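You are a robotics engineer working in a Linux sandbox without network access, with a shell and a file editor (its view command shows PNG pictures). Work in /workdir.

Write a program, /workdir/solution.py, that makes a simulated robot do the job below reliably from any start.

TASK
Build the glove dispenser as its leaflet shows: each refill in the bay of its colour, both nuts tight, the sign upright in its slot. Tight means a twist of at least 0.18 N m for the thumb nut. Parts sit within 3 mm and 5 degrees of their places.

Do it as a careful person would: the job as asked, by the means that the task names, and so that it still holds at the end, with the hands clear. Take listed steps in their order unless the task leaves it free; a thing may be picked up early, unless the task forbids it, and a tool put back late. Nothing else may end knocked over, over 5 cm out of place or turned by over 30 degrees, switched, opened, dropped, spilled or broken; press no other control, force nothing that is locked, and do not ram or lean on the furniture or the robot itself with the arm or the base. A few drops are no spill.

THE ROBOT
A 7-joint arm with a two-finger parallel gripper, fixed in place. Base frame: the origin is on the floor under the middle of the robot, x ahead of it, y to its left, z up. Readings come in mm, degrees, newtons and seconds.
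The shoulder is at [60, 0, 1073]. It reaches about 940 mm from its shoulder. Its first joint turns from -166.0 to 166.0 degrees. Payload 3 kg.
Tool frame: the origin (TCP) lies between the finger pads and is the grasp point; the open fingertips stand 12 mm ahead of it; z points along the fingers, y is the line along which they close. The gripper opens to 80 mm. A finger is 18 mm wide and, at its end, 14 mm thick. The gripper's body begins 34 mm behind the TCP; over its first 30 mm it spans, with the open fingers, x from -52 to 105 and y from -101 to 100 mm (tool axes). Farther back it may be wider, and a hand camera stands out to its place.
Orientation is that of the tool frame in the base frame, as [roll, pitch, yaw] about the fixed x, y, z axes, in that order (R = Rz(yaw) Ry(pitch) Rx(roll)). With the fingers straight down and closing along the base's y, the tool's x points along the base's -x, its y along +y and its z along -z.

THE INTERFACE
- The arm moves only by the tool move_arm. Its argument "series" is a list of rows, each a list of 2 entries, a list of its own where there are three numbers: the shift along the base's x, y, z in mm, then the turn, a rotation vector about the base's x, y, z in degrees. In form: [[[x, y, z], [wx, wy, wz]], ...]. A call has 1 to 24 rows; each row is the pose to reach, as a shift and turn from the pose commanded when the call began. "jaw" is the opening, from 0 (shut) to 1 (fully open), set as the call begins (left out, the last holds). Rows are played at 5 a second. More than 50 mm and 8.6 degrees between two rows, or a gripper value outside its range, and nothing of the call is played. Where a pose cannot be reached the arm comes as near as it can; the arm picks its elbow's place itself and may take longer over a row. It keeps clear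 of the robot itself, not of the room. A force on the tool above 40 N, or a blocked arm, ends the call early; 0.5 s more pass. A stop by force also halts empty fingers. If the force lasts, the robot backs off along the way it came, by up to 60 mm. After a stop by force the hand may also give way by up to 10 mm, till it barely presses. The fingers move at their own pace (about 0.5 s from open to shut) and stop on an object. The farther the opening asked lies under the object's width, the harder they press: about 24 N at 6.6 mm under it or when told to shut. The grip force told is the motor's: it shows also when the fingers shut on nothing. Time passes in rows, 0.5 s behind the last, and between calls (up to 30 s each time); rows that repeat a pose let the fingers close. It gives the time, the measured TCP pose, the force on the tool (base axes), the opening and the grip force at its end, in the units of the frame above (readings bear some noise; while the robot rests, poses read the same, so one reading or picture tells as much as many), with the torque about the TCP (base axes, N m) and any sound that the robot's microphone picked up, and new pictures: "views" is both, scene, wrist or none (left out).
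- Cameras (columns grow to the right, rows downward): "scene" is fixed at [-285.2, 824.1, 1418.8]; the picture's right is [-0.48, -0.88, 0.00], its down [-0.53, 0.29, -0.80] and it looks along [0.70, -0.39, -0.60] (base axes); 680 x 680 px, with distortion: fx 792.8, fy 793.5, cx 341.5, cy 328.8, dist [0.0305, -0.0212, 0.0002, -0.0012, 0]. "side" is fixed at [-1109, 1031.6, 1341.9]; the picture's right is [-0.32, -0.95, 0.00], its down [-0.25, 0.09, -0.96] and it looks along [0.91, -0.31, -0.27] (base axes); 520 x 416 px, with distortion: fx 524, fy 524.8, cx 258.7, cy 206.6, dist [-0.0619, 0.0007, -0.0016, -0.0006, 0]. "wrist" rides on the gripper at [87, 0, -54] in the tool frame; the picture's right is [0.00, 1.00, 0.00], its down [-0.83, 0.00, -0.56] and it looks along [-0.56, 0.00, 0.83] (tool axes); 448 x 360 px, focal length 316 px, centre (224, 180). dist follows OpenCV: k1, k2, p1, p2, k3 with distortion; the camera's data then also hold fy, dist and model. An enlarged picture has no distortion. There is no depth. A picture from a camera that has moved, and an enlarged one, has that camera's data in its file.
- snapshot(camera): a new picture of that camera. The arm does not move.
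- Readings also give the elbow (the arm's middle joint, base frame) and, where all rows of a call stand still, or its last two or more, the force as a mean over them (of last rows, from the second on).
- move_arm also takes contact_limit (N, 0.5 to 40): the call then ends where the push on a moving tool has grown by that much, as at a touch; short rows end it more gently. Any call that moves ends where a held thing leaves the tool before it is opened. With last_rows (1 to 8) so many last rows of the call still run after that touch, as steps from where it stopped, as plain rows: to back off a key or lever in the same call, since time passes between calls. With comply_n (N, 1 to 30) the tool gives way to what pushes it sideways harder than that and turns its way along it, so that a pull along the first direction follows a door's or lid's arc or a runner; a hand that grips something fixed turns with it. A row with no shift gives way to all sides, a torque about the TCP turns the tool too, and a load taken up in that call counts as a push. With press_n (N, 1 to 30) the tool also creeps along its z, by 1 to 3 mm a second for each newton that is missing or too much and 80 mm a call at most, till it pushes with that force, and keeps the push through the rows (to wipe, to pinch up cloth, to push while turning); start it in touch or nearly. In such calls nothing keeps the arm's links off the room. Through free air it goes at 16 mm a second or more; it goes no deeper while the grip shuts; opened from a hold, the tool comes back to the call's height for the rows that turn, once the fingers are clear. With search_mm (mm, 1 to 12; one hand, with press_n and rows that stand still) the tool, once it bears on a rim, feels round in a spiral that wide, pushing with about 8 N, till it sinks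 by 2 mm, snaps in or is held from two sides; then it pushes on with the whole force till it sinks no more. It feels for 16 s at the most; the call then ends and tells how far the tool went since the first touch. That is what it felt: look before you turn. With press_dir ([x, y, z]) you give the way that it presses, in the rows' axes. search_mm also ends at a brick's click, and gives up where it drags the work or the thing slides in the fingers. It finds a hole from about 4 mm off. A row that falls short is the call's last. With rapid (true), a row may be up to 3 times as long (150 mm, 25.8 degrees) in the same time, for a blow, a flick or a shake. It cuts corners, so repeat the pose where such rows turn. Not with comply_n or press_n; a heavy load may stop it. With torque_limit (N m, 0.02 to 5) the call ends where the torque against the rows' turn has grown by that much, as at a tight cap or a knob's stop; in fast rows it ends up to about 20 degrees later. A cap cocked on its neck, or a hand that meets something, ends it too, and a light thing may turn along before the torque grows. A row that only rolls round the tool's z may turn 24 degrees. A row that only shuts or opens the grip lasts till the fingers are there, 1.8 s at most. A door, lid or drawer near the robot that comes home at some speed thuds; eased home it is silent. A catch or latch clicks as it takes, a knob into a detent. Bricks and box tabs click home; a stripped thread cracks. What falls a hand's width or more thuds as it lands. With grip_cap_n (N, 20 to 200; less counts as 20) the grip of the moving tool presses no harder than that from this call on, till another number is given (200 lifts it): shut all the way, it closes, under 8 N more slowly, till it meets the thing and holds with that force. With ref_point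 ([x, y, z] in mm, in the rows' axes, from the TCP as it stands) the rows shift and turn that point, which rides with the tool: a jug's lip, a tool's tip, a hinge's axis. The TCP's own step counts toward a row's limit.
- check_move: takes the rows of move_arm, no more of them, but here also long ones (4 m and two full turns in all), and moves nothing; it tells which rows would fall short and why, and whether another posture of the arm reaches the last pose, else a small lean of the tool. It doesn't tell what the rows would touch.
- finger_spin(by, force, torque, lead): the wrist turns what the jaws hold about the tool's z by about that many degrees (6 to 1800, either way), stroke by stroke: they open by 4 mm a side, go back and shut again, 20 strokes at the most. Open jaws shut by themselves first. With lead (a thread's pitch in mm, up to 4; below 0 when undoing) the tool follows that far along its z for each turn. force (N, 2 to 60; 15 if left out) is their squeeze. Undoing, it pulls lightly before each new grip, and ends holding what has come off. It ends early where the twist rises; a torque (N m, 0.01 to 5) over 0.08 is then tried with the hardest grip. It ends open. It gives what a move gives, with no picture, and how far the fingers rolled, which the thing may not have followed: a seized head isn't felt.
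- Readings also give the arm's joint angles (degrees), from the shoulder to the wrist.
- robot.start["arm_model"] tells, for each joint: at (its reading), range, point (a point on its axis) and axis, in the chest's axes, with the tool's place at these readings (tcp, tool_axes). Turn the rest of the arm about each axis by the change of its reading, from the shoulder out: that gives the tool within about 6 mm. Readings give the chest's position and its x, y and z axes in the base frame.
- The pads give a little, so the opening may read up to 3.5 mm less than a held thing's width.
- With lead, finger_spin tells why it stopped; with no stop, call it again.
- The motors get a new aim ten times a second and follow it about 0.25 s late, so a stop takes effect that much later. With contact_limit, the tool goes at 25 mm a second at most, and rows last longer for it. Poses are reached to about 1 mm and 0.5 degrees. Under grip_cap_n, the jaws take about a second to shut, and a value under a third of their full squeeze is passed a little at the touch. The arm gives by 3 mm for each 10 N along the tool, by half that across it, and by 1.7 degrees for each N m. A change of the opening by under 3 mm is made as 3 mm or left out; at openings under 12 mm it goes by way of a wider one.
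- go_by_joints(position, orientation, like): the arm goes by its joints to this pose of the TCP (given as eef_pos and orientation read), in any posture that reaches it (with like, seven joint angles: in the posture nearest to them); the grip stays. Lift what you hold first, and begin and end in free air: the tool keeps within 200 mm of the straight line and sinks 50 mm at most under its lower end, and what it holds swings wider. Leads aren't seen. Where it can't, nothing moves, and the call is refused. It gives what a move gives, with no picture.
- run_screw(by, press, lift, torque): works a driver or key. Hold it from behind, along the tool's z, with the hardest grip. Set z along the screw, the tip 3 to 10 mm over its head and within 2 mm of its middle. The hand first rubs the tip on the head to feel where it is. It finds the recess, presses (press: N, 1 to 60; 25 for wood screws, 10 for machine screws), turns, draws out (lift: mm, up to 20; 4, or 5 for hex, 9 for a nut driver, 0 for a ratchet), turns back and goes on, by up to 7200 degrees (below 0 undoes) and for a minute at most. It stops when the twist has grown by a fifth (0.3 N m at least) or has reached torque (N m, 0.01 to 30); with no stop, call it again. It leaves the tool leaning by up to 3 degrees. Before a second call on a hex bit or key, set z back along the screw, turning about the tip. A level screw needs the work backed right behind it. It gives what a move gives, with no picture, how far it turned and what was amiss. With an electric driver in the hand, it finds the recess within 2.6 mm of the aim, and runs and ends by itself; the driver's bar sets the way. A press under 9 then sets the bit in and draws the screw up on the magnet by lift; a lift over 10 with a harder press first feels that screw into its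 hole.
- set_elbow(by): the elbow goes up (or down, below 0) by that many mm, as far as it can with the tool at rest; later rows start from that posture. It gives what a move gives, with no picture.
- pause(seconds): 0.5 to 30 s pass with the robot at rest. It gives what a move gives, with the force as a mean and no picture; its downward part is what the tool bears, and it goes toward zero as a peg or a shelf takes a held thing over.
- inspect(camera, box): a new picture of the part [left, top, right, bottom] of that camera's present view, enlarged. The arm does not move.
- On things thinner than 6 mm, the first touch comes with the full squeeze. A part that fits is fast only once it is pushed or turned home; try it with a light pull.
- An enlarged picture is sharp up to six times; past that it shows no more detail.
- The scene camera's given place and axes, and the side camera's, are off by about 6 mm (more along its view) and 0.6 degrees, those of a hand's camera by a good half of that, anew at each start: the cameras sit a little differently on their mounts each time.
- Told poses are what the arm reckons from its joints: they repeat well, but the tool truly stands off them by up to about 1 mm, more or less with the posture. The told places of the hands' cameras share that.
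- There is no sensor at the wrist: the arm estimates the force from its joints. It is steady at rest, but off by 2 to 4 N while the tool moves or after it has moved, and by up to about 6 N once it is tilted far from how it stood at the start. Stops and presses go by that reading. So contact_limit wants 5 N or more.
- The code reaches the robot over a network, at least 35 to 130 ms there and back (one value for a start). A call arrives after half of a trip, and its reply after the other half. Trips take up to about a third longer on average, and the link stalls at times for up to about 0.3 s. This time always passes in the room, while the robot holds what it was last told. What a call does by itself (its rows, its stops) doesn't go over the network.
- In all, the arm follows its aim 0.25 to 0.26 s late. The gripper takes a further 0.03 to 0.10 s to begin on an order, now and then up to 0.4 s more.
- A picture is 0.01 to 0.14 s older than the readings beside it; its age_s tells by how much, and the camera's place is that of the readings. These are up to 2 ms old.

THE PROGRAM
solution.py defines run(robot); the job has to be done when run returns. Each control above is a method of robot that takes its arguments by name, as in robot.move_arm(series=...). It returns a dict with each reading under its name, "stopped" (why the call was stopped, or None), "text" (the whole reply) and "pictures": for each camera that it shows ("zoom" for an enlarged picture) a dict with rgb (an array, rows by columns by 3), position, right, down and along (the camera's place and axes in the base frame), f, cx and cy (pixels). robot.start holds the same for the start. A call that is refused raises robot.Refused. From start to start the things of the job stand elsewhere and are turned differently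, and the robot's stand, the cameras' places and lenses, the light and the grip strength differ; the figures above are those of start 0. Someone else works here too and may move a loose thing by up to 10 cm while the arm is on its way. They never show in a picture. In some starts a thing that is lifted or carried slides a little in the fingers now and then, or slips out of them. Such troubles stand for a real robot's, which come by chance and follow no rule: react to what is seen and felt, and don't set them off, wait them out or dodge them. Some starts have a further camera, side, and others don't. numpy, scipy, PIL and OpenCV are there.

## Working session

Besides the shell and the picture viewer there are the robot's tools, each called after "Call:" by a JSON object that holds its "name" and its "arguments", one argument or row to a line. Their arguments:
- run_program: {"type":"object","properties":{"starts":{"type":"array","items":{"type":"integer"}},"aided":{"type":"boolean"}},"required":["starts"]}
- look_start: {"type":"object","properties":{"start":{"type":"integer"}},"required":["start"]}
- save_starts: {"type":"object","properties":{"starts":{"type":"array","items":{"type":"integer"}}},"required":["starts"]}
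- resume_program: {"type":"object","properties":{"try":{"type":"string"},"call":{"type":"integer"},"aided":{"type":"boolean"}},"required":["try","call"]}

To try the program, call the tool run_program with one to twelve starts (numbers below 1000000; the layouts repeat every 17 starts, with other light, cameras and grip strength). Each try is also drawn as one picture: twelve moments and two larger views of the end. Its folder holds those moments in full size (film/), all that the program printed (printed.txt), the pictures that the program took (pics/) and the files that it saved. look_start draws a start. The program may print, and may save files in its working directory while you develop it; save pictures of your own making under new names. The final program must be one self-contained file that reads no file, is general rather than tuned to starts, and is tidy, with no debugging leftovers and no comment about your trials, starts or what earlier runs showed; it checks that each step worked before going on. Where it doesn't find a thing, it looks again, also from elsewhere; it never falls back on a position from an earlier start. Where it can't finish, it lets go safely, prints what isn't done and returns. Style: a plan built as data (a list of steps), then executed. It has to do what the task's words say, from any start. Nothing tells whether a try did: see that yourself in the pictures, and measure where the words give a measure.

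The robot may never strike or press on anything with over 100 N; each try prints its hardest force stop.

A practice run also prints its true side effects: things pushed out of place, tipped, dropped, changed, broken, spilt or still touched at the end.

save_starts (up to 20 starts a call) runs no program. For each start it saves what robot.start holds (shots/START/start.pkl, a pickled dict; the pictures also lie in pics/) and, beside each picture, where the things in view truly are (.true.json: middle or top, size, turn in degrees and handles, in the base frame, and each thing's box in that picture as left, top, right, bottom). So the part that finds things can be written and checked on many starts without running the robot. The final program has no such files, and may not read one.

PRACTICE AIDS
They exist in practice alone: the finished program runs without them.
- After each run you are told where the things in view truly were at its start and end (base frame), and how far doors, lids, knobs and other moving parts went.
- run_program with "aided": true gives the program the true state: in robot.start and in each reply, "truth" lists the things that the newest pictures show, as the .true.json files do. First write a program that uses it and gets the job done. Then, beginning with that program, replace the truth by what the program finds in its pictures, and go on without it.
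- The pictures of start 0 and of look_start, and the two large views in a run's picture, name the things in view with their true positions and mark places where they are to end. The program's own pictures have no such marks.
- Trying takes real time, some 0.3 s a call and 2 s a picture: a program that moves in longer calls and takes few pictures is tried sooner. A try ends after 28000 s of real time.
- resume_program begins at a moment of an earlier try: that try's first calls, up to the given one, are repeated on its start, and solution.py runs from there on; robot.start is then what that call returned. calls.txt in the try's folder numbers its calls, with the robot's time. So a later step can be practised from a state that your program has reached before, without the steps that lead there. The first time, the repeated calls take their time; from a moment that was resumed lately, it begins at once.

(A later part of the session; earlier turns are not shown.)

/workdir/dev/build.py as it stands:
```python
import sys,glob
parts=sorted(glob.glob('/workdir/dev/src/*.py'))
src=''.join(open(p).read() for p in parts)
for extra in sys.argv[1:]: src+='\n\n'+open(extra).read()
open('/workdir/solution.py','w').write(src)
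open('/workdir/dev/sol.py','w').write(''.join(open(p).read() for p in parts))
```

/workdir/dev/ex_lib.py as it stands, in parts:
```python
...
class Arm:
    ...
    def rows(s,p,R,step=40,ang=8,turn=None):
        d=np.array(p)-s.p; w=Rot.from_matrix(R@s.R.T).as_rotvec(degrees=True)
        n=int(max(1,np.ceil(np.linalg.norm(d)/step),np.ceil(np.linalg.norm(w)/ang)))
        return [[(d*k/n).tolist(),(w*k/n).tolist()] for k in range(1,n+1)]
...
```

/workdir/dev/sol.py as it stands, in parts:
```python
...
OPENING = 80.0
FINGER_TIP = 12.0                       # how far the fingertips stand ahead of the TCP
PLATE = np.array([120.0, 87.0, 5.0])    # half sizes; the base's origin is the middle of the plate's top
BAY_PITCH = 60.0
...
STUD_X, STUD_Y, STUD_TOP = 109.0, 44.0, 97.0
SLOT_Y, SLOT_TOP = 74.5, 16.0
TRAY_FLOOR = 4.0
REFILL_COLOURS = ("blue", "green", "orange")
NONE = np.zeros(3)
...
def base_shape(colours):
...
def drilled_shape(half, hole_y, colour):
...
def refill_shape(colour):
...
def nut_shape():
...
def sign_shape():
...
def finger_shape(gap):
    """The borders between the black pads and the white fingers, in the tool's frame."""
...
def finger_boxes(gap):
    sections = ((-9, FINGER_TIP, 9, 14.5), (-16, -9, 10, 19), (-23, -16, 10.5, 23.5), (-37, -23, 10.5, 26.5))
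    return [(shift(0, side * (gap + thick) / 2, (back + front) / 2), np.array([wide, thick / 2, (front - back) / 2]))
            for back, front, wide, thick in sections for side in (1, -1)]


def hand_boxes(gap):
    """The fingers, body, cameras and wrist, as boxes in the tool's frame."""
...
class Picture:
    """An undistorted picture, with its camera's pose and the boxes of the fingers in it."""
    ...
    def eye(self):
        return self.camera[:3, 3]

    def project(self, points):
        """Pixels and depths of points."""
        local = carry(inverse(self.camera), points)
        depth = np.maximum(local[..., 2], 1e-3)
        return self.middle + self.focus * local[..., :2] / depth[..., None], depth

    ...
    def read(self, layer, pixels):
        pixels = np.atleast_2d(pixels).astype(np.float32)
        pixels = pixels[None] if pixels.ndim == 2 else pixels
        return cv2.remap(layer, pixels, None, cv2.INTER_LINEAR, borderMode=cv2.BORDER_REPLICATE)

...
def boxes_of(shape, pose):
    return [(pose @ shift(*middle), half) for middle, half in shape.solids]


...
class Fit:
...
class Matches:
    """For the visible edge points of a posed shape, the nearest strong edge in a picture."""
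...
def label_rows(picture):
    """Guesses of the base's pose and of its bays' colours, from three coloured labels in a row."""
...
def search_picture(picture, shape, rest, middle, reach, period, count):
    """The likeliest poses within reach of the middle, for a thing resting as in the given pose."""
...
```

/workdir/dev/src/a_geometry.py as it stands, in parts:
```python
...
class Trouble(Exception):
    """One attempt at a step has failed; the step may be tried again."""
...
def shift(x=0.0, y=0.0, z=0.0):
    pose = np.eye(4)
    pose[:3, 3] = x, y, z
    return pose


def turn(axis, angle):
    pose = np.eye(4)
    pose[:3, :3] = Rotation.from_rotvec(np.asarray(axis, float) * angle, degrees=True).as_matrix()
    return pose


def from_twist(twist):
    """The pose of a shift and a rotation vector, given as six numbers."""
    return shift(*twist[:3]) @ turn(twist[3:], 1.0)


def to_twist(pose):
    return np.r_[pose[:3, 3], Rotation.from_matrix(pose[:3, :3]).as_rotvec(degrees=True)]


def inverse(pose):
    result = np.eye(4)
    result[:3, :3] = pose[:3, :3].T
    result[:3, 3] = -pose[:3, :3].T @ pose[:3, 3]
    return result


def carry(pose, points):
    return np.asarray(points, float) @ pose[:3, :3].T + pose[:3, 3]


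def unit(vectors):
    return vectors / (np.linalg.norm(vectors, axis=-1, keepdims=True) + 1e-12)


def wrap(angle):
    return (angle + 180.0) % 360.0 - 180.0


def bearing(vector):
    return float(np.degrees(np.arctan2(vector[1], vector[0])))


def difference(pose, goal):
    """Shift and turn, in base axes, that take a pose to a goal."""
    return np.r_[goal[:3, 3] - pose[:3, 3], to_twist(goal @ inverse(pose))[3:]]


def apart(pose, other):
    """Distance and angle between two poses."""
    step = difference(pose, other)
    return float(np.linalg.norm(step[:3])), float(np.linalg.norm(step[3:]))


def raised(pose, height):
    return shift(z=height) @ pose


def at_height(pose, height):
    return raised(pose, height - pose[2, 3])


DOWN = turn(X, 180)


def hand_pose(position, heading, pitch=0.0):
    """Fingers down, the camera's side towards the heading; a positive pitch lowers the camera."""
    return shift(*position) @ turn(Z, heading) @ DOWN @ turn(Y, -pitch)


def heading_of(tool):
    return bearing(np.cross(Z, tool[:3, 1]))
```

View /workdir/v/a.png

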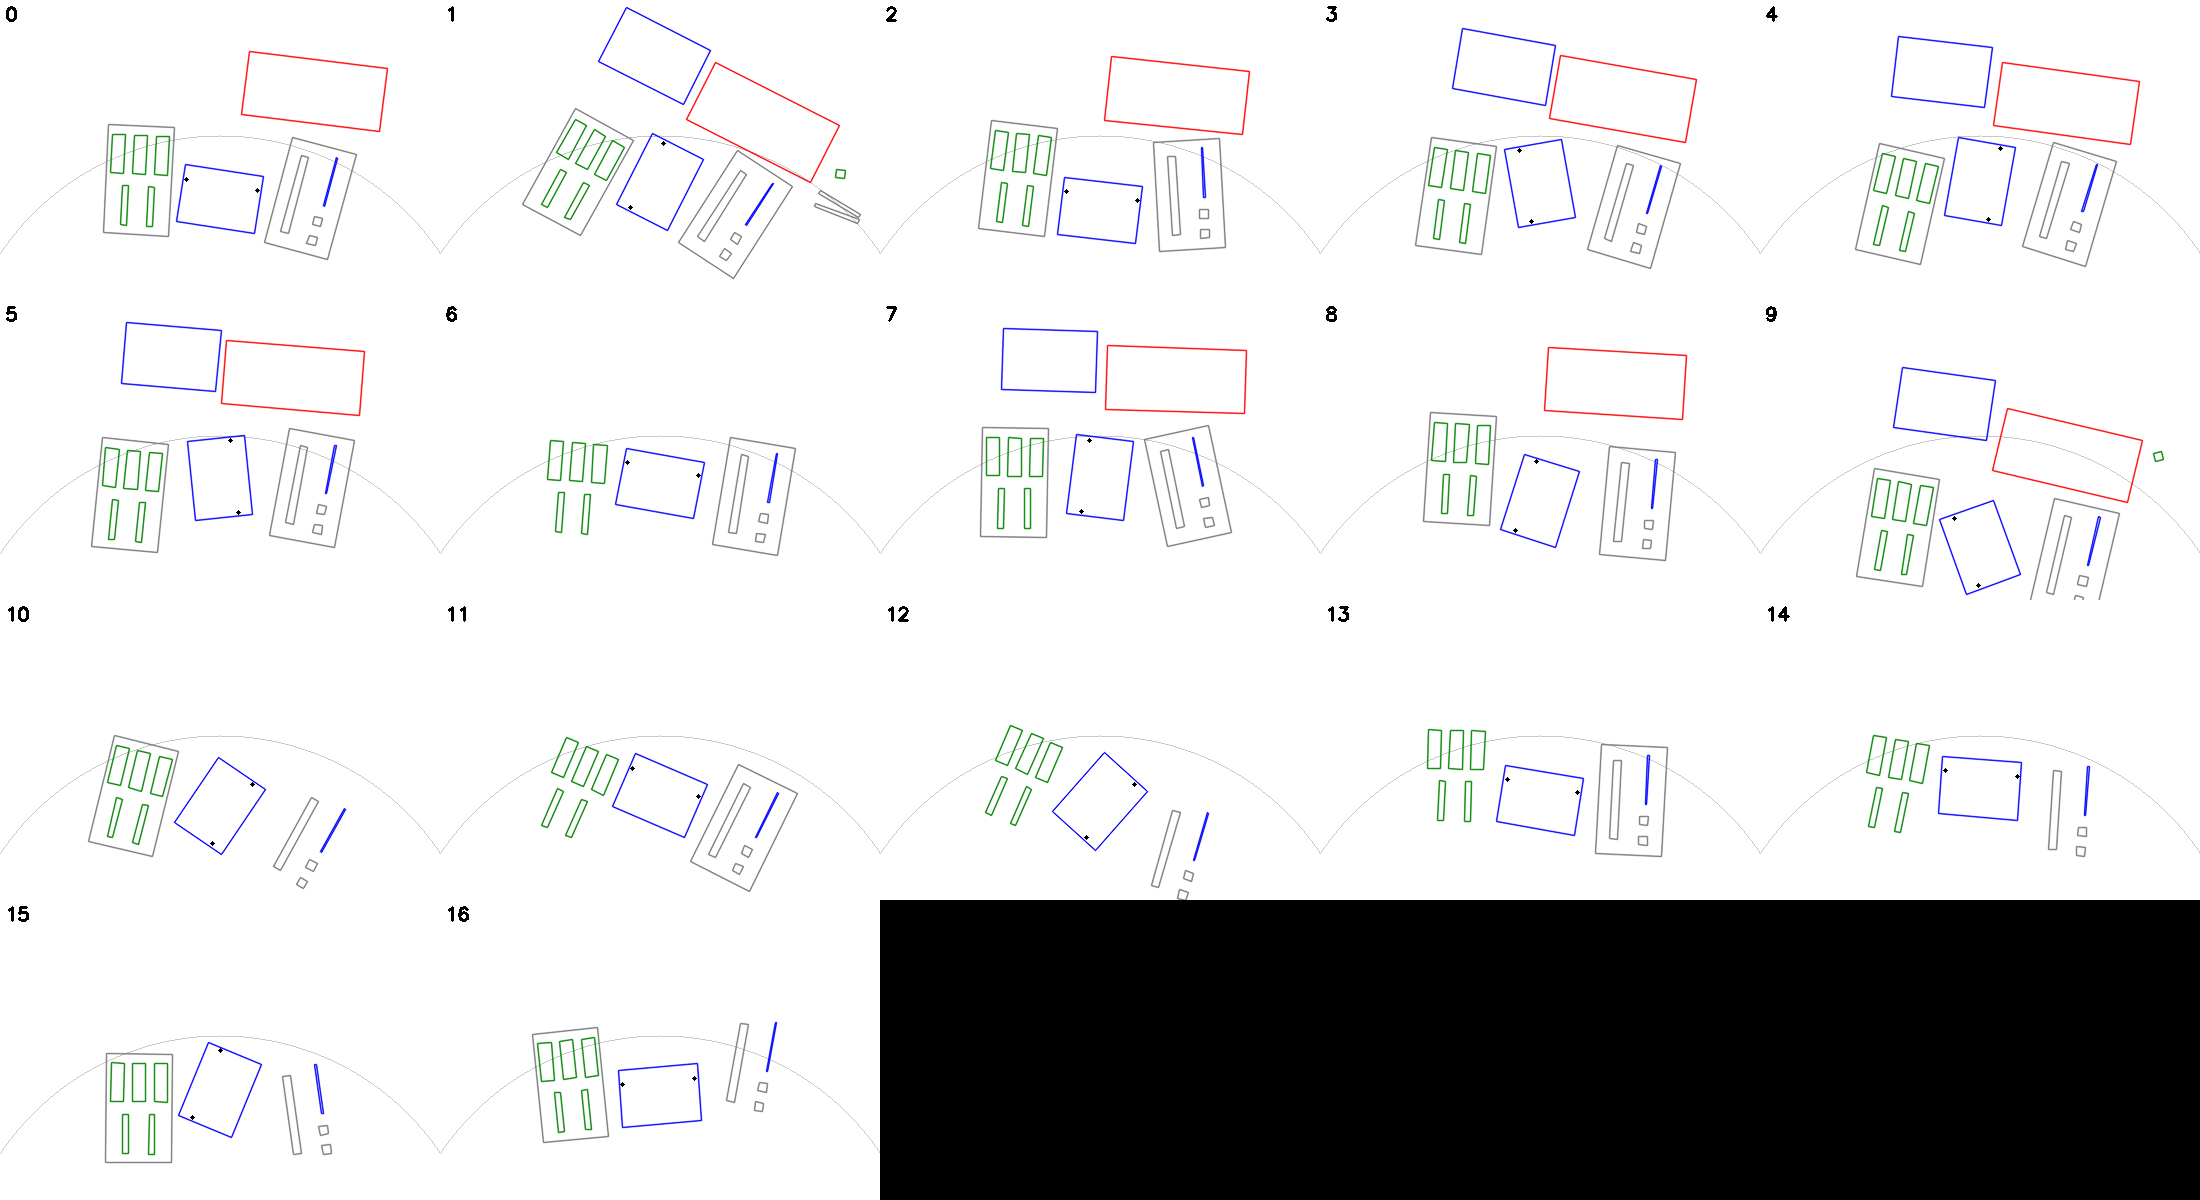

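```bash
cd /workdir && cat > dev/src/d_arm.py <<'E'
# ---------------------------------------------------------------- the arm

class Arm:
    """Absolute moves, on top of the robot's relative rows."""

    def __init__(self, robot):
        self.robot = robot
        self.note(robot.start)
        model = robot.start["arm_model"]
        shoulder, elbow, wrist = (np.array(model["point"][k]) for k in (1, 3, 5))
        lever = np.array(model["tcp"]) - wrist
        self.shoulder = np.array(robot.start["chest position"]) + shoulder
        self.span = np.linalg.norm(elbow - shoulder) + np.linalg.norm(wrist - elbow)
        self.wrist_back = lever @ np.array(model["tool_axes"])[:, 2]
        self.wrist_side = np.sqrt(lever @ lever - self.wrist_back ** 2)
        self.roll_range = model["range"][6]

    def note(self, reply):
        self.reply = reply
        self.pose = shift(*reply["eef_pos"])
        self.pose[:3, :3] = Rotation.from_euler("xyz", reply["orientation"], degrees=True).as_matrix()
        self.gap = reply["finger_gap"]
        self.force = np.array(reply["contact_force"])
        self.joints = reply["joint angles"]
        return reply["stopped"]

    def azimuth(self, point):
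        return bearing(point - self.shoulder)

    def posture(self, tool):
        """Reach to spare and the last joint's angle for a tool pose, with the elbow up."""
        arm = carry(inverse(tool), self.shoulder) + Z * self.wrist_back
        spare = self.span - np.hypot(np.hypot(arm[0], arm[1]) - self.wrist_side, arm[2])
        middle = np.mean(self.roll_range)
        return spare, wrap(-bearing(arm) - middle) + middle

    def strain(self, tool):
        """Zero for a pose that is easy to reach, above 10 for one that is out of reach."""
        spare, roll = self.posture(tool)
        margin = min(roll - self.roll_range[0], self.roll_range[1] - roll)
        return (max(0, 1 - spare / 35) ** 2 + max(0, 1 - margin / 45) ** 2) * 3 + 10 * (spare < 3 or margin < 8)

    def path(self, goal, step, swing):
        """Poses along the straight line, rolling the way round that the last joint allows."""
        start = self.pose
        about = heading_of(goal) - heading_of(start)
        wanted = (wrap(self.azimuth(goal[:3, 3]) - self.azimuth(start[:3, 3]))
                  - self.posture(goal)[1] + self.posture(start)[1])
        about = wanted + wrap(about - wanted) if abs(wrap(about)) > 20 else wrap(about)
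        rest = difference(start, turn(Z, -about) @ goal)[3:]
        travel = goal[:3, 3] - start[:3, 3]
        count = int(max(1, np.ceil(np.linalg.norm(travel) / step),
                        np.ceil(np.hypot(about, np.linalg.norm(rest)) / swing)))
        poses = []
        for share in np.arange(1, count + 1) / count:
            pose = turn(Z, about * share) @ turn(rest, share) @ start
            pose[:3, 3] = start[:3, 3] + travel * share
            poses.append(pose)
        return poses

    def play(self, steps, **options):
        """Play rows of shifts and turns. Gives the reason of a stop, or None."""
        series = [[np.round(step[:3], 2).tolist(), np.round(step[3:], 2).tolist()] for step in steps]
        return self.note(self.robot.move_arm(series=series, **options))

    def move(self, goal, step=40.0, swing=7.5, **options):
        """Move straight to the goal and make sure of being there."""
        poses, origin = self.path(goal, step, swing), self.pose
        for first in range(0, len(poses), 22):
            stretch = poses[first:first + 22]
            stop = self.play([difference(origin, pose) for pose in stretch], **options)
            origin = stretch[-1]
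            distance, angle = apart(self.pose, origin)
            if stop or distance > 8 or angle > 4:
                raise Trouble(stop or "the arm fell short")

    def settle(self, goal, point):
        """Close in on the goal, above all with the given point, in the whole steps that the arm makes."""
        held = carry(inverse(goal), point)
        for _ in range(4):
            error = difference(self.pose, goal)[3:]
            spin = np.round(error * 2) / 2 * (abs(error) > 0.3)
            error = point - self.pose[:3, 3] - turn(spin, 1.0)[:3, :3] @ self.pose[:3, :3] @ held
            step = np.r_[np.round(error) * (abs(error) > [0.55, 0.55, 0.8]), spin]
            if not step.any():
                return
            if stop := self.play([step, step]):
                raise Trouble(stop)

    def slide(self, distance, step, **options):
        """Go straight up, or down if the distance is below zero. Gives the reason of a stop, or None."""
        count = int(np.clip(np.ceil(abs(distance) / step), 1, 24))
        return self.play([np.r_[Z * round(distance) * (k + 1) / count, NONE] for k in range(count)], **options)

    def set_jaws(self, gap):
        self.play([np.zeros(6)] * 2, jaw=float(np.clip(gap / OPENING, 0, 1)))


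def clearance(boxes, others):
    """The least distance between two sets of boxes, as their widest gap along a face's or two edges' normal."""
    (axes, middle, half), (other_axes, other_middle, other_half) = (
        (np.array([pose[:3, :3].T for pose, _ in group]), np.array([pose[:3, 3] for pose, _ in group]),
         np.array([half for _, half in group])) for group in (boxes, others))
    between = other_middle[None] - middle[:, None]
    reach = np.linalg.norm(half, axis=1)[:, None] + np.linalg.norm(other_half, axis=1)[None]
    a, b = np.nonzero(np.linalg.norm(between, axis=2) < reach + 30)
    if not len(a):
        return 30.0
    crossed = np.cross(axes[a][:, :, None], other_axes[b][:, None]).reshape(-1, 9, 3)
    normals = unit(np.concatenate([axes[a], other_axes[b], crossed], axis=1))
    gaps = (abs(normals @ between[a, b][..., None]) - abs(normals @ axes[a].transpose(0, 2, 1)) @ half[a][..., None]
            - abs(normals @ other_axes[b].transpose(0, 2, 1)) @ other_half[b][..., None])[..., 0]
    gaps[np.linalg.norm(normals, axis=2) < 0.9] = -np.inf
    return float(min(30.0, gaps.max(1).min()))


E
cat > dev/src/e_kit.py <<'E'
# ---------------------------------------------------------------- the kit

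@dataclass(eq=False)
class Kind:
    name: str
    shape: Shape
    depth: float        # how far under its top the TCP takes it
    offsets: tuple      # where along it the TCP may take it, the best place first
    entry: float        # how far over its seat it first meets the base
    round: bool = False


CHEEK = Kind("cheek", drilled_shape((9, 60, 36.5), STUD_Y, "white"), 11, (0, 14, -12, 26), STUD_TOP)
REFILLS = {colour: Kind(f"{colour} refill", refill_shape(colour), 7, (0, 14, -12, 28), 11) for colour in REFILL_COLOURS}
BAR = Kind("keeper bar", drilled_shape((12, 119, 5), STUD_X, "grey"), -4, (42, 50, 58, 66), STUD_TOP - 73)
NUT = Kind("thumb nut", nut_shape(), 0.5, (0,), STUD_TOP - 83, round=True)
SIGN = Kind("sign", sign_shape(), 13, (14, 26, 38), SLOT_TOP)
KIT = (CHEEK, CHEEK, *REFILLS.values(), BAR, NUT, NUT, SIGN)


@dataclass(eq=False)
class Part:
    kind: Kind
    pose: np.ndarray = None     # where it was last seen
    seat: np.ndarray = None     # its place on the base, once it is there

    def boxes(self):
        if self.kind.round:
            return [(self.pose @ turn(Z, angle), np.array([13, 5.4, 7.5])) for angle in (0, 45, 90, 135)]
        return boxes_of(self.kind.shape, self.pose)


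E
cat > dev/src/f_bench.py <<'E'
# ---------------------------------------------------------------- looking at the bench

SURE = 0.7      # the share of a thing's edges that a picture must bear out


class Bench:
    """What is known of the things on the table, and the looks that keep it up to date."""

    def __init__(self, robot, arm):
        self.robot, self.arm = robot, arm
        self.lens = inverse(arm.pose) @ Picture(robot.start["pictures"]["wrist"]).told
        self.mount = np.eye(4)
        self.base = self.base_shape = self.colours = None
        self.parts = [Part(kind) for kind in KIT]
        self.held = None

    @property
    def table(self):
        return self.base[2, 3] - 2 * PLATE[2] if self.base is not None else self.arm.shoulder[2] - 300

    def boxes(self, without=None, base=True):
        """Solid boxes of all that is known to stand on the table."""
        known = [part for part in self.parts if part.pose is not None and part is not without]
        return [box for part in known for box in part.boxes()] + (boxes_of(self.base_shape, self.base) if base else [])

    def picture(self, data):
        return Picture(data, self.mount, [(self.arm.pose @ pose, half) for pose, half in finger_boxes(self.arm.gap)])

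    def snap(self):
        return self.picture(self.robot.snapshot(camera="wrist")["pictures"]["wrist"])

    def zoom(self, whole, points, margin):
        """An enlarged picture of the part of the present view that holds the points."""
        pixels = np.clip(whole.project(np.array(points))[0], 0, whole.size)
        half = whole.size / 2 * np.clip(((np.ptp(pixels, axis=0) + 2 * margin) / whole.size).max(), 1 / 6, 0.8)
        middle = np.clip((pixels.min(0) + pixels.max(0)) / 2, half, whole.size - half)
        box = [int(value) for value in np.r_[middle - half, middle + half]]
        return self.picture(self.robot.inspect(camera="wrist", box=box)["pictures"]["zoom"])

    def travel(self, goal, under=FINGER_TIP, **options):
        """Go up, across and down to the goal; under is how far the hand or its load hangs below the TCP."""
        arm = self.arm
        safe = self.table + 160 + under
        if np.linalg.norm(difference(arm.pose, goal)[:2]) > 15 or apart(arm.pose, goal)[1] > 10:
            if arm.pose[2, 3] < safe - 3:
                arm.move(at_height(arm.pose, safe), step=30)
            if goal[2, 3] < safe - 3:
                arm.move(at_height(goal, safe), **options)
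        arm.move(goal, **options)

    def view_pose(self, target, side, distance, tilt):
        """The tool's pose for a look at the target. The side turns the camera round it, from the robot's side."""
        built_in = np.degrees(np.arccos(self.lens[2, 2]))
        tool = hand_pose(NONE, self.arm.azimuth(target) + 180 + side, tilt - built_in)
        camera = tool @ self.lens
        return shift(*(target - camera[:3, 2] * distance - camera[:3, 3])) @ tool

    def look_at(self, target, side, distance, tilt):
        """Take a picture from the view asked for, or from the nearest one that the arm reaches with ease."""
        options = [(self.view_pose(target, side * share, distance, tilt + more), 3 * (1 - share) + more / 15)
                   for share in (1, 0.85, 0.7, 0.5, 0) for more in (0, 6, 12, 18, 24, 30)]
        tool = min(options, key=lambda option: self.arm.strain(option[0]) + option[1])[0]
        self.travel(at_height(tool, max(tool[2, 3], self.table + 172)), jaw=1.0)
        return self.snap()

    def around(self, point, swing, radius):
        """The point of the table at a radius from the shoulder, swung round it from the given point."""
        return carry(turn(Z, self.arm.azimuth(point) + swing), X * radius) + [*self.arm.shoulder[:2], self.table]

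    # the base

    def spot_base(self, picture):
        fits = [(fit_shape([picture], base_shape(colours), pose, (20, 20, 30, 1, 1, 10), radii=(6, 4, 2.5, 1.5, 0.9, 0.7)), colours)
                for pose, colours in label_rows(picture)]
        fit, colours = max(fits, key=lambda entry: entry[0].score, default=(Fit(None), None))
        if fit.support < SURE or fit.seen < 0.5:
            return False
        self.base, self.colours, self.base_shape = level(fit.pose), colours, base_shape(colours)
        return True

    def find_base(self):
        scene = Picture(self.robot.snapshot(camera="scene")["pictures"]["scene"])
        if self.spot_base(scene):
            return
        aim = scene.eye + scene.camera[:3, 2] * (self.table - scene.eye[2]) / scene.camera[2, 2]
        for swing, radius in itertools.product((0, 25, -25, 55, -55, 90, -90), (620, 420)):
            if self.spot_base(self.look_at(self.around(aim, swing, radius), 0, 440, 18)):
                return
        raise Trouble("the base is nowhere to be seen")

    def calibrate(self):
        """Find how the hand camera sits, from looks at the base from all sides and at the fingers."""
        sightings = []
        for side, tilt in ((-85, 30), (0, 12), (80, 26), (165, 19)):
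            picture = self.look_at(self.base[:3, 3], side, 310, tilt)
            starts = [self.base] + [pose for pose, colours in label_rows(picture) if colours == self.colours]
            fits = [fit_shape([picture], self.base_shape, start, (20, 20, 30, 2, 2, 10), radii=(6, 4, 2.5, 1.5, 0.9, 0.7))
                    for start in starts]
            fit = max(fits, key=lambda fit: fit.score)
            if fit.support > SURE:
                self.base = level(fit.pose)
                sightings.append((picture, fit, np.diag([0.6, 0.6, 0.6, 0.06, 0.06, 0.06]) ** 2, None))
        if len(sightings) < 3:
            raise Trouble("the base did not show clearly from all sides")
        self.solve_mount(sightings)
        whole, tool = self.snap(), self.arm.pose
        pads = [self.zoom(whole, carry(tool, [[9, side * (self.arm.gap / 2 + 7), 0]]), 45) for side in (1, -1)]
        for pad in pads:
            pad.fingers = []
        fit = fit_shape(pads, finger_shape(self.arm.gap), tool, (2, 2, 2, 0.02, 0.02, 0.02), radii=(2, 1.2, 0.7, 0.4, 0.3))
        if fit.support > 0.55:
            self.solve_mount(sightings + [(pads[0], fit, np.diag([0.15, 0.1, 0.4, 9, 9, 9]) ** 2, tool)])

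    def solve_mount(self, sightings):
        """Sightings are a picture, a fit, its further uncertainty and the thing's pose if that is known."""
        weights = [np.linalg.cholesky(np.linalg.inv(np.linalg.inv(fit.information) + noise)).T for _, fit, noise, _ in sightings]

        def residuals(values):
            mount, base = from_twist(values[:6]), self.base @ from_twist(values[6:])
            errors = [weight @ difference(picture.told @ mount @ inverse(picture.camera) @ fit.pose, base if known is None else known)
                      for (picture, fit, _, known), weight in zip(sightings, weights)]
            return np.concatenate(errors + [values[:6] / [4, 4, 8, 0.4, 0.4, 0.4], values[9:11] / 0.03])

        solution = least_squares(residuals, np.zeros(12))
        if abs(solution.fun).max() > 8:
            raise Trouble("the looks at the base disagree")
        self.mount, self.base = from_twist(solution.x[:6]), level(self.base @ from_twist(solution.x[6:]))

    def place_base(self, pose):
        self.base = pose
        for part in self.parts:
            if part.seat is not None:
                part.pose = pose @ part.seat

    def refit_base(self, pictures):
        """Bring the base's pose up to date, as the camera sees it from here."""
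        fit = fit_shape(pictures, self.base_shape, self.base, (2, 2, 0.7, 0.08, 0.08, 0.6), self.boxes(base=False),
                        radii=(3, 2, 1.2, 0.8, 0.6))
        if fit.support < 0.6:
            raise Trouble("the base is not where it was")
        self.place_base(fit.pose)
        return fit

    # the loose parts

    def fit_part(self, part, pictures, guess, slack=10):
        turning = 0.01 if part.kind.round else slack
        return fit_shape(pictures, part.kind.shape, guess, (slack, slack, 1.5, 0.5, 0.5, turning), self.boxes(without=part))

    def candidates(self, part, picture, middle, reach):
        """Good fits of a part standing within reach of the middle, where no other thing is known to be."""
        kind = part.kind
        rest = shift(z=self.table + TRAY_FLOOR + kind.shape.half[2])
        fits = [self.fit_part(part, [picture], guess)
                for guess in search_picture(picture, kind.shape, rest, middle, reach, 1 if kind.round else 180, 6)]
        fits = [fit for fit in fits if fit.support > SURE and fit.colour > 0.75 and fit.seen > 0.6
                and clearance(Part(kind, fit.pose).boxes(), self.boxes(without=part)) > -3]
        return sorted(fits, key=lambda fit: -fit.score)

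    def survey(self):
        """Look over the table until all the parts are found."""
        views = [(30, 0), (0, 0), (-30, 0), (-30, -70), (-30, 70), (30, -70), (30, 70), (0, 70), (60, 0), (-60, 0)]
        radius = np.linalg.norm((self.base[:3, 3] - self.arm.shoulder)[:2])
        for further, (swing, side) in itertools.product((50, -100, 180), views):
            missing = [part for part in self.parts if part.pose is None]
            if not missing:
                return
            target = self.around(self.base[:3, 3], swing * 620 / max(radius, 500), radius + further)
            picture = self.look_at(target, side, 440, 20)
            for part in missing:
                for fit in self.candidates(part, picture, target, 300)[:1]:
                    part.pose = fit.pose


E
python - <<'E'
p='/workdir/dev/src/a_geometry.py'; s=open(p).read()
s=s.replace('''DOWN = turn(X, 180)
''','''def level(pose):
    return shift(*pose[:3, 3]) @ turn(Z, bearing(pose[:3, 0]))


DOWN = turn(X, 180)
HALF_TURN = turn(Z, 180)
''')
open(p,'w').write(s)
E
cat > dev/src/g_build.py <<'E'
# ---------------------------------------------------------------- handling the parts

HOVER = 16      # how far over its entry a part is lined up


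@dataclass
class Grasp:
    tool: np.ndarray    # the tool's pose that takes the part
    grip: np.ndarray    # the part's pose in the tool's frame
    gap: float          # the opening on the way in
    seat: np.ndarray    # the part's place on the base, either way round
    cost: float


class Builder:
    def __init__(self, robot):
        self.robot, self.arm = robot, Arm(robot)
        self.bench = Bench(robot, self.arm)
        self.grip = None

    def risk(self, tool, gap, obstacles):
        """Zero where the hand has room and reach to spare, above 10 where it does not fit."""
        room = clearance([(tool @ pose, half) for pose, half in hand_boxes(gap)[8:]], obstacles)
        finger_room = clearance([(tool @ pose, half) for pose, half in finger_boxes(gap)], obstacles)
        return (self.arm.strain(tool) + 4 * max(0, 1 - room / 14) ** 2 + 10 * (room < 2)
                + max(0, 1 - finger_room / 5) + 10 * (finger_room < 0.5))

    def plan_grasp(self, part, seat):
        """The grasp that suits both the part's present place and its seat."""
        kind, bench = part.kind, self.bench
        width, obstacles = 2 * kind.shape.half[0], bench.boxes(without=part)
        spins = [turn(Z, angle) for angle in range(0, 360, 10 if kind.round else 180)]
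        options = []
        for (rank, offset), pitch in itertools.product(enumerate(kind.offsets), (0,) if kind.round else (0, 7, 14, 20, 26, -8, -16)):
            hold = hand_pose((0, offset, kind.shape.half[2] - kind.depth), 90, pitch)
            takes = [(self.risk(tool, width + extra, obstacles) + 3 / extra, tool, width + extra)
                     for tool in (level(part.pose) @ spin @ hold for spin in spins) for extra in (8, 12, 18)]
            puts = [(self.risk(bench.base @ seat @ spin @ hold, width + 6, obstacles), seat @ spin) for spin in spins]
            take, put = min(takes, key=first), min(puts, key=first)
            options.append(Grasp(take[1], inverse(hold), take[2], put[1], take[0] + put[0] + 0.4 * rank + abs(pitch) / 14))
        grasp = min(options, key=lambda option: option.cost)
        if grasp.cost > 14:
            raise Trouble(f"no room to take the {kind.name}")
        return grasp

    def take(self, part, seat):
        """Take the part from where it stands. Gives its seat, turned the way that suits the grasp."""
        arm, bench, kind = self.arm, self.bench, part.kind
        grasp = self.plan_grasp(part, seat)
        for _ in range(3):
            above = raised(grasp.tool, 60)
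            bench.travel(above, jaw=1.0)
            fit = bench.fit_part(part, [bench.snap()], part.pose, 4)
            if fit.support < SURE:
                raise Trouble(f"the {kind.name} is not where it was")
            part.pose = fit.pose
            grasp = self.plan_grasp(part, seat)
            distance, angle = apart(raised(grasp.tool, 60), above)
            if distance < 8 and angle < 5:
                break
        start = raised(grasp.tool, kind.depth + FINGER_TIP + 8)
        arm.move(start, step=20, jaw=grasp.gap / OPENING)
        arm.settle(start, start[:3, 3])
        if arm.slide(grasp.tool[2, 3] - arm.pose[2, 3], 5, contact_limit=7):
            raise Trouble(f"the fingers met something on their way round the {kind.name}")
        arm.set_jaws(0)
        if not -4 < arm.gap - 2 * kind.shape.half[0] < 1.5:
            raise Trouble(f"the fingers missed the {kind.name}")
        self.grip = inverse(arm.pose) @ grasp.tool @ grasp.grip
        bench.held, part.pose = part, None
        if stop := arm.slide(25, 6):
            raise Trouble(stop)
        return grasp.seat

    def see_load(self, pictures):
        """Bring the held part's pose in the fingers up to date."""
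        part, tool = self.bench.held, self.arm.pose
        slack = (1.5, 0.7, 2.5, 1, 2, 0.01) if part.kind.round else (4, 0.7, 3, 0.5, 4, 0.5)
        fit = fit_shape(pictures, part.kind.shape, tool @ self.grip, slack, radii=(4, 2.5, 1.5, 0.9, 0.6, 0.4), axes=tool[:3, :3])
        if fit.support < 0.55:
            raise Trouble(f"the {part.kind.name} does not sit in the fingers as it should")
        self.grip, part.pose = inverse(tool) @ fit.pose, fit.pose
        return fit

    def line_up(self, seat):
        """Bring the held part to just over its entry, by looks at it and at the base."""
        arm, bench, kind = self.arm, self.bench, self.bench.held.kind
        foot = -Z * kind.shape.half[2]

        def goal(lift):
            return raised(bench.base @ seat, kind.entry + lift) @ inverse(self.grip)

        bench.travel(goal(HOVER), under=carry(self.grip, foot)[2] + 5)
        for _ in range(3):
            whole = bench.snap()
            end = foot + Y * (kind.shape.half[1] - 10) * np.sign(self.grip[0, 1]) * (not kind.round)
            points = [carry(arm.pose @ self.grip, end), carry(raised(bench.base @ seat, kind.entry), end)]
            pictures = [whole, bench.zoom(whole, points, 65)]
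            self.see_load(pictures)
            bench.refit_base(pictures)
            distance, angle = apart(arm.pose, goal(HOVER))
            if distance < 3 and angle < 1.5:
                break
            arm.move(goal(HOVER), step=10, swing=3)
        arm.slide(goal(4)[2, 3] - arm.pose[2, 3], 5)
        arm.settle(goal(4), carry(goal(4) @ self.grip, foot))

    def insert(self, seat):
        """Lower the held part until it bears. Gives how far over its seat it has stopped."""
        def height():
            return (self.arm.pose @ self.grip)[2, 3] - (self.bench.base @ seat)[2, 3]

        self.arm.slide(-height() - 4, 4, contact_limit=7)
        return height()

    def let_go(self):
        part = self.bench.held
        part.pose, self.bench.held = self.arm.pose @ self.grip, None
        self.arm.set_jaws(2 * part.kind.shape.half[0] + 6)
        self.arm.slide(50, 8)

    def fit(self, kind, seat):
        bench = self.bench
        loose = [part for part in bench.parts if part.kind is kind and part.seat is None]
        part = min(loose, key=lambda part: self.plan_grasp(part, seat).cost)
        seat = self.take(part, seat)
        self.line_up(seat)
        height = self.insert(seat)
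        print(kind.name, "height", height)
        if kind.round:
            for _ in range(5):
                self.arm.note(self.robot.finger_spin(by=1800, lead=1.0, torque=0.3))
                print(self.arm.reply["text"])
                if "twist" in self.arm.reply["text"]:
                    break
        self.let_go()
        part.seat, part.pose = seat, bench.base @ seat


def first(entry):
    return entry[0]


def run(robot):
    builder = Builder(robot)
    bench = builder.bench
    bench.find_base()
    bench.calibrate()
    bench.survey()
    plan = [(CHEEK, shift(x, 0, 36.5)) for x in (-STUD_X, STUD_X)]
    plan += [(REFILLS[colour], shift(BAY_PITCH * (bench.colours.index(colour) - 1), 0, 36)) for colour in REFILL_COLOURS]
    plan += [(BAR, shift(0, STUD_Y, 78) @ turn(Z, 90))] + [(NUT, shift(x, STUD_Y, 90.5)) for x in (-STUD_X, STUD_X)]
    plan += [(SIGN, shift(0, SLOT_Y, 67.5) @ turn(Z, 90))]
    for kind, seat in plan:
        builder.fit(kind, seat)
    builder.arm.slide(80, 20)
E
cat > dev/dbg.py <<'E'
import pickle, traceback, time as _time
np.set_printoptions(precision=2, suppress=True, linewidth=220)
LOG = []
class Spy:
    def __init__(self, robot):
        self._r = robot; self.start = robot.start; self.Refused = robot.Refused; self.n = 0; self.truth = {}
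    def __getattr__(self, name):
        def call(**kw):
            r = getattr(self._r, name)(**kw); self.n += 1
            for t in r.get("truth") or []: self.truth.setdefault(t["name"], []).append(t)
            if "eef_pos" in r and name not in ("snapshot", "inspect"):
                o = {k: (round(v, 2) if isinstance(v, float) else v) for k, v in kw.items() if k != "series"}
                s = kw.get("series")
                print(f"  #{self.n} t{r['time_s']:.0f} {name[:6]} {len(s) if s else ''} {s[-1] if s else ''} {o or ''} -> {r['eef_pos']} F{r['contact_force']} g{r['finger_gap']}/{r['finger_force']} q7 {r['joint angles'][6]} ez {r['elbow'][2]:.0f} {r['stopped'] or ''}")
                if r["stopped"] or name != "move_arm" or "sound" in r["text"] or "hear" in r["text"]: print("     TEXT", " | ".join(l for l in r["text"].splitlines() if not l.startswith(("time_s", "eef_pos", "orient", "contact_f", "finger_g", "finger_f", "joint", "elbow", "chest", "truth"))))
            return r
        return call
_fit_shape = fit_shape
def overlay(pic, shape, pose, boxes):
    k = 1.4
    im = cv2.resize((255 * (np.clip(pic.image[..., ::-1], 0, 255) / 255.) ** .7).astype(np.uint8), None, fx=k, fy=k, interpolation=cv2.INTER_CUBIC)
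    m = Matches(pic, shape, pose, 0.6, boxes)
    if m.count:
        for u, ok in zip(pic.project(carry(pose, m.local))[0], m.near * m.firmness):
            cv2.circle(im, tuple((((u + .5) * k - .5) * 8).astype(int).tolist()), 7, (0, 255, 0) if ok > .5 else (0, 0, 255), -1, cv2.LINE_AA, 3)
    return im
def fit_shape(pictures, shape, guess, slack, boxes=(), **kw):
    import sys
    f = _fit_shape(pictures, shape, guess, slack, boxes, **kw)
    who, up = sys._getframe(1).f_code.co_name, sys._getframe(2).f_code.co_name
    if who in ("see_load", "refit_base", "calibrate") or (who == "fit_part" and up not in ("candidates", "<listcomp>")):
        n = len(LOG); LOG.append(0)
        print(f" FIT{n} {who}<{up} sup {f.support:.2f} col {f.colour:.2f} seen {f.seen:.2f} moved {to_twist(inverse(guess) @ f.pose)} at {f.pose[:3, 3]} yaw {bearing(f.pose[:3, 0]):.2f} sd {np.sqrt(np.diag(np.linalg.inv(f.information)))}")
        cv2.imwrite(f"fit{n:03d}.jpg", np.hstack([overlay(p, shape, f.pose, boxes) for p in pictures]))
    return f
def _trace(cls, name):
    fn = getattr(cls, name)
    def w(self, *a, **k):
        if name not in ("plan_grasp",): print(f"> {name}", *[x.name if isinstance(x, Kind) else x.kind.name for x in a if isinstance(x, (Kind, Part))])
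        try:
            r = fn(self, *a, **k)
        except Trouble as e:
            print(f"! {name}: {e}"); raise
        if name == "plan_grasp": print(f" GRASP {a[0].kind.name} cost {r.cost:.2f} gap {r.gap} grip {to_twist(inverse(r.grip))[:3]} pitch {np.degrees(np.arccos(-r.tool[2,2])):.0f} posture {np.array(self.arm.posture(r.tool))} {np.array(self.arm.posture(self.bench.base @ r.seat @ inverse(r.grip)))}")
        if name == "calibrate": print(" MOUNT", to_twist(self.mount), "BASE", self.base[:3, 3], bearing(self.base[:3, 0]))
        if name == "survey": print(" PARTS", [(p.kind.name, None if p.pose is None else np.round(p.pose[:3, 3], 1).tolist()) for p in self.parts])
        return r
    setattr(cls, name, w)
for _c in (Bench, Builder):
    for _n in list(vars(_c)):
        if callable(getattr(_c, _n)) and _n not in ("__init__", "boxes", "picture", "snap", "zoom", "travel", "view_pose", "around", "fit_part", "candidates", "risk", "place_base", "see_load", "refit_base", "look_at", "solve_mount", "spot_base") and not _n.startswith("_"): _trace(_c, _n)
_run = run
def run(robot):
    try:
        _run(Spy(robot))
    except Exception:
        print(traceback.format_exc()[-700:])
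    print("cpu", _time.process_time()); print("\n" * 60)
E
python dev/build.py dev/dbg.py && python -c "import solution"
```

```text
(no output)
```

Call:
{"name": "run_program", "arguments": {
  "starts": [0],
  "aided": true
}}

```text
start 0: the program ran to its end; ended at 108 s after 75 calls; force stops 0; side effects: disp blue is still touched; picture: runs/010_start0/film.png
truly, at the start (base frame, mm): dispenser base middle [435.0, 480.0, 774.0], turned -47.0 degrees; side cheek middle [195.0, 643.0, 760.0], turned -41.0 degrees; side cheek middle [255.0, 591.0, 760.0], turned -41.0 degrees; blue glove refill middle [277.0, 778.0, 760.0], turned -41.0 degrees; green glove refill middle [327.0, 735.0, 760.0], turned -41.0 degrees; orange glove refill middle [377.0, 692.0, 760.0], turned -41.0 degrees; keeper bar middle [622.0, 351.0, 729.0], turned 37.0 degrees; gloves sign middle [730.0, 315.0, 791.0], turned 37.0 degrees; thumb nut middle [626.0, 245.0, 731.0], turned -53.0 degrees; thumb nut middle [578.0, 209.0, 731.0], turned -53.0 degrees
truly, at the end (base frame, mm): dispenser base middle [435.0, 480.0, 774.0], turned -47.0 degrees; side cheek middle [505.0, 395.0, 845.0], turned 133.0 degrees; side cheek middle [396.0, 538.0, 754.0], turned -140.0 degrees; blue glove refill middle [394.0, 525.0, 799.0], turned -47.0 degrees; green glove refill middle [327.0, 735.0, 760.0], turned -41.0 degrees; orange glove refill middle [377.0, 692.0, 760.0], turned -41.0 degrees; keeper bar middle [622.0, 351.0, 729.0], turned 37.0 degrees; gloves sign middle [730.0, 315.0, 791.0], turned 37.0 degrees; thumb nut middle [626.0, 245.0, 731.0], turned -53.0 degrees; thumb nut middle [578.0, 209.0, 731.0], turned -53.0 degrees; refill tray middle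 [276.0, 676.0, 725.0], turned -41.0 degrees; dispenser fittings tray middle [651.0, 313.0, 729.0], turned -53.0 degrees
truly, parts that move: upper organiser drawer slides from 0 (shut) to 145 (open) mm: 0 at the start, 0 to 0 on the way, 0 at the end; lower organiser drawer slides from 0 (shut) to 145 (open) mm: 0 at the start, 0 to 0 on the way, 0 at the end
7.0, 761.3, 845.5] F[0.5, 0.4, 0.0] g79.9/0.1 q7 35.0 ez 1143 
 FIT24 fit_part<take sup 1.00 col 1.00 seen 1.00 moved [ 0.78  0.11  0.64 -0.07  0.25 -0.19] at [275.2  782.74 757.49] yaw 138.98 sd [0.14 0.13 0.16 0.17 0.17 0.13]
 GRASP blue refill cost 3.36 gap 48.0 grip [ 0. 28. 29.] pitch 0 posture [16.17 26.52] [206.85  15.76]
  #67 t98 move_a 2 [[-0.17, 0.31, -32.01], [-0.23, 0.2, -0.12]] {'jaw': np.float64(0.6)} -> [257.0, 761.3, 813.0] F[1.3, -1.0, -0.5] g47.8/0.0 q7 34.6 ez 1121 
  #68 t100 move_a 6 [[-0.0, -0.0, -27.0], [0.0, 0.0, 0.0]] {'contact_limit': 7} -> [257.1, 761.6, 786.2] F[1.4, -1.3, 0.3] g47.8/0.1 q7 34.4 ez 1104 
  #69 t101 move_a 2 [[0.0, 0.0, 0.0], [0.0, 0.0, 0.0]] {'jaw': 0.0} -> [256.9, 761.9, 786.2] F[1.5, -1.2, -0.4] g40.0/24.0 q7 34.4 ez 1103 
  #70 t102 move_a 5 [[0.0, 0.0, 25.0], [0.0, 0.0, 0.0]]  -> [256.5, 761.4, 811.2] F[1.5, 0.2, -2.7] g40.0/24.3 q7 34.6 ez 1121 
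> line_up
  #71 t104 move_a 5 [[0.0, 0.0, 138.18], [0.0, 0.0, 0.0]]  -> [257.0, 760.5, 949.5] F[1.5, 0.2, -1.3] g40.0/24.2 q7 34.3 ez 1177 
  #72 t107 move_a 7 [[116.37, -253.44, -0.12], [0.13, -0.02, -6.45]]  -> [372.8, 508.5, 950.0] F[1.0, 0.5, -2.4] g40.0/24.2 q7 23.8 ez 1349 
  #73 t108 move_a 4 [[0.57, -1.44, -128.59], [-0.37, -0.22, 0.05]]  -> [373.2, 508.1, 823.6] F[0.8, -0.5, 5.6] g40.0/24.1 q7 31.0 ez 1297 
 FIT25 see_load<line_up sup 1.00 col 1.00 seen 0.53 moved [ 2.37 -1.11  0.75 -2.16  0.03 -0.68] at [392.99 529.33 795.74] yaw 132.00 sd [0.21 0.2  0.23 0.15 0.15 0.3 ]
 FIT26 refit_base<line_up sup 0.54 col 1.00 seen 0.29 moved [-1.08  0.2  -0.35  0.02 -0.01 -0.03] at [433.98 482.48 729.42] yaw -47.50 sd [0.07 0.1  0.15 0.08 0.07 0.08]
! line_up: the base is not where it was
! fit: the base is not where it was
Traceback (most recent call last):
  File "solution.py", line 1126, in run
    _run(Spy(robot))
    ~~~~^^^^^^^^^^^^
  File "solution.py", line 1068, in run
    builder.fit(kind, seat)
    ~~~~~~~~~~~^^^^^^^^^^^^
  File "solution.py", line 1112, in w
    r = fn(self, *a, **k)
  File "solution.py", line 1040, in fit
    self.line_up(seat)
    ~~~~~~~~~~~~^^^^^^
  File "solution.py", line 1112, in w
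    r = fn(self, *a, **k)
  File "solution.py", line 1013, in line_up
    bench.refit_base(pictures)
    ~~~~~~~~~~~~~~~~^^^^^^^^^^
  File "solution.py", line 879, in refit_base
    raise Trouble("the base is not where it was")
<run_path>.Trouble: the base is not where it was

cpu 12.137104901
```

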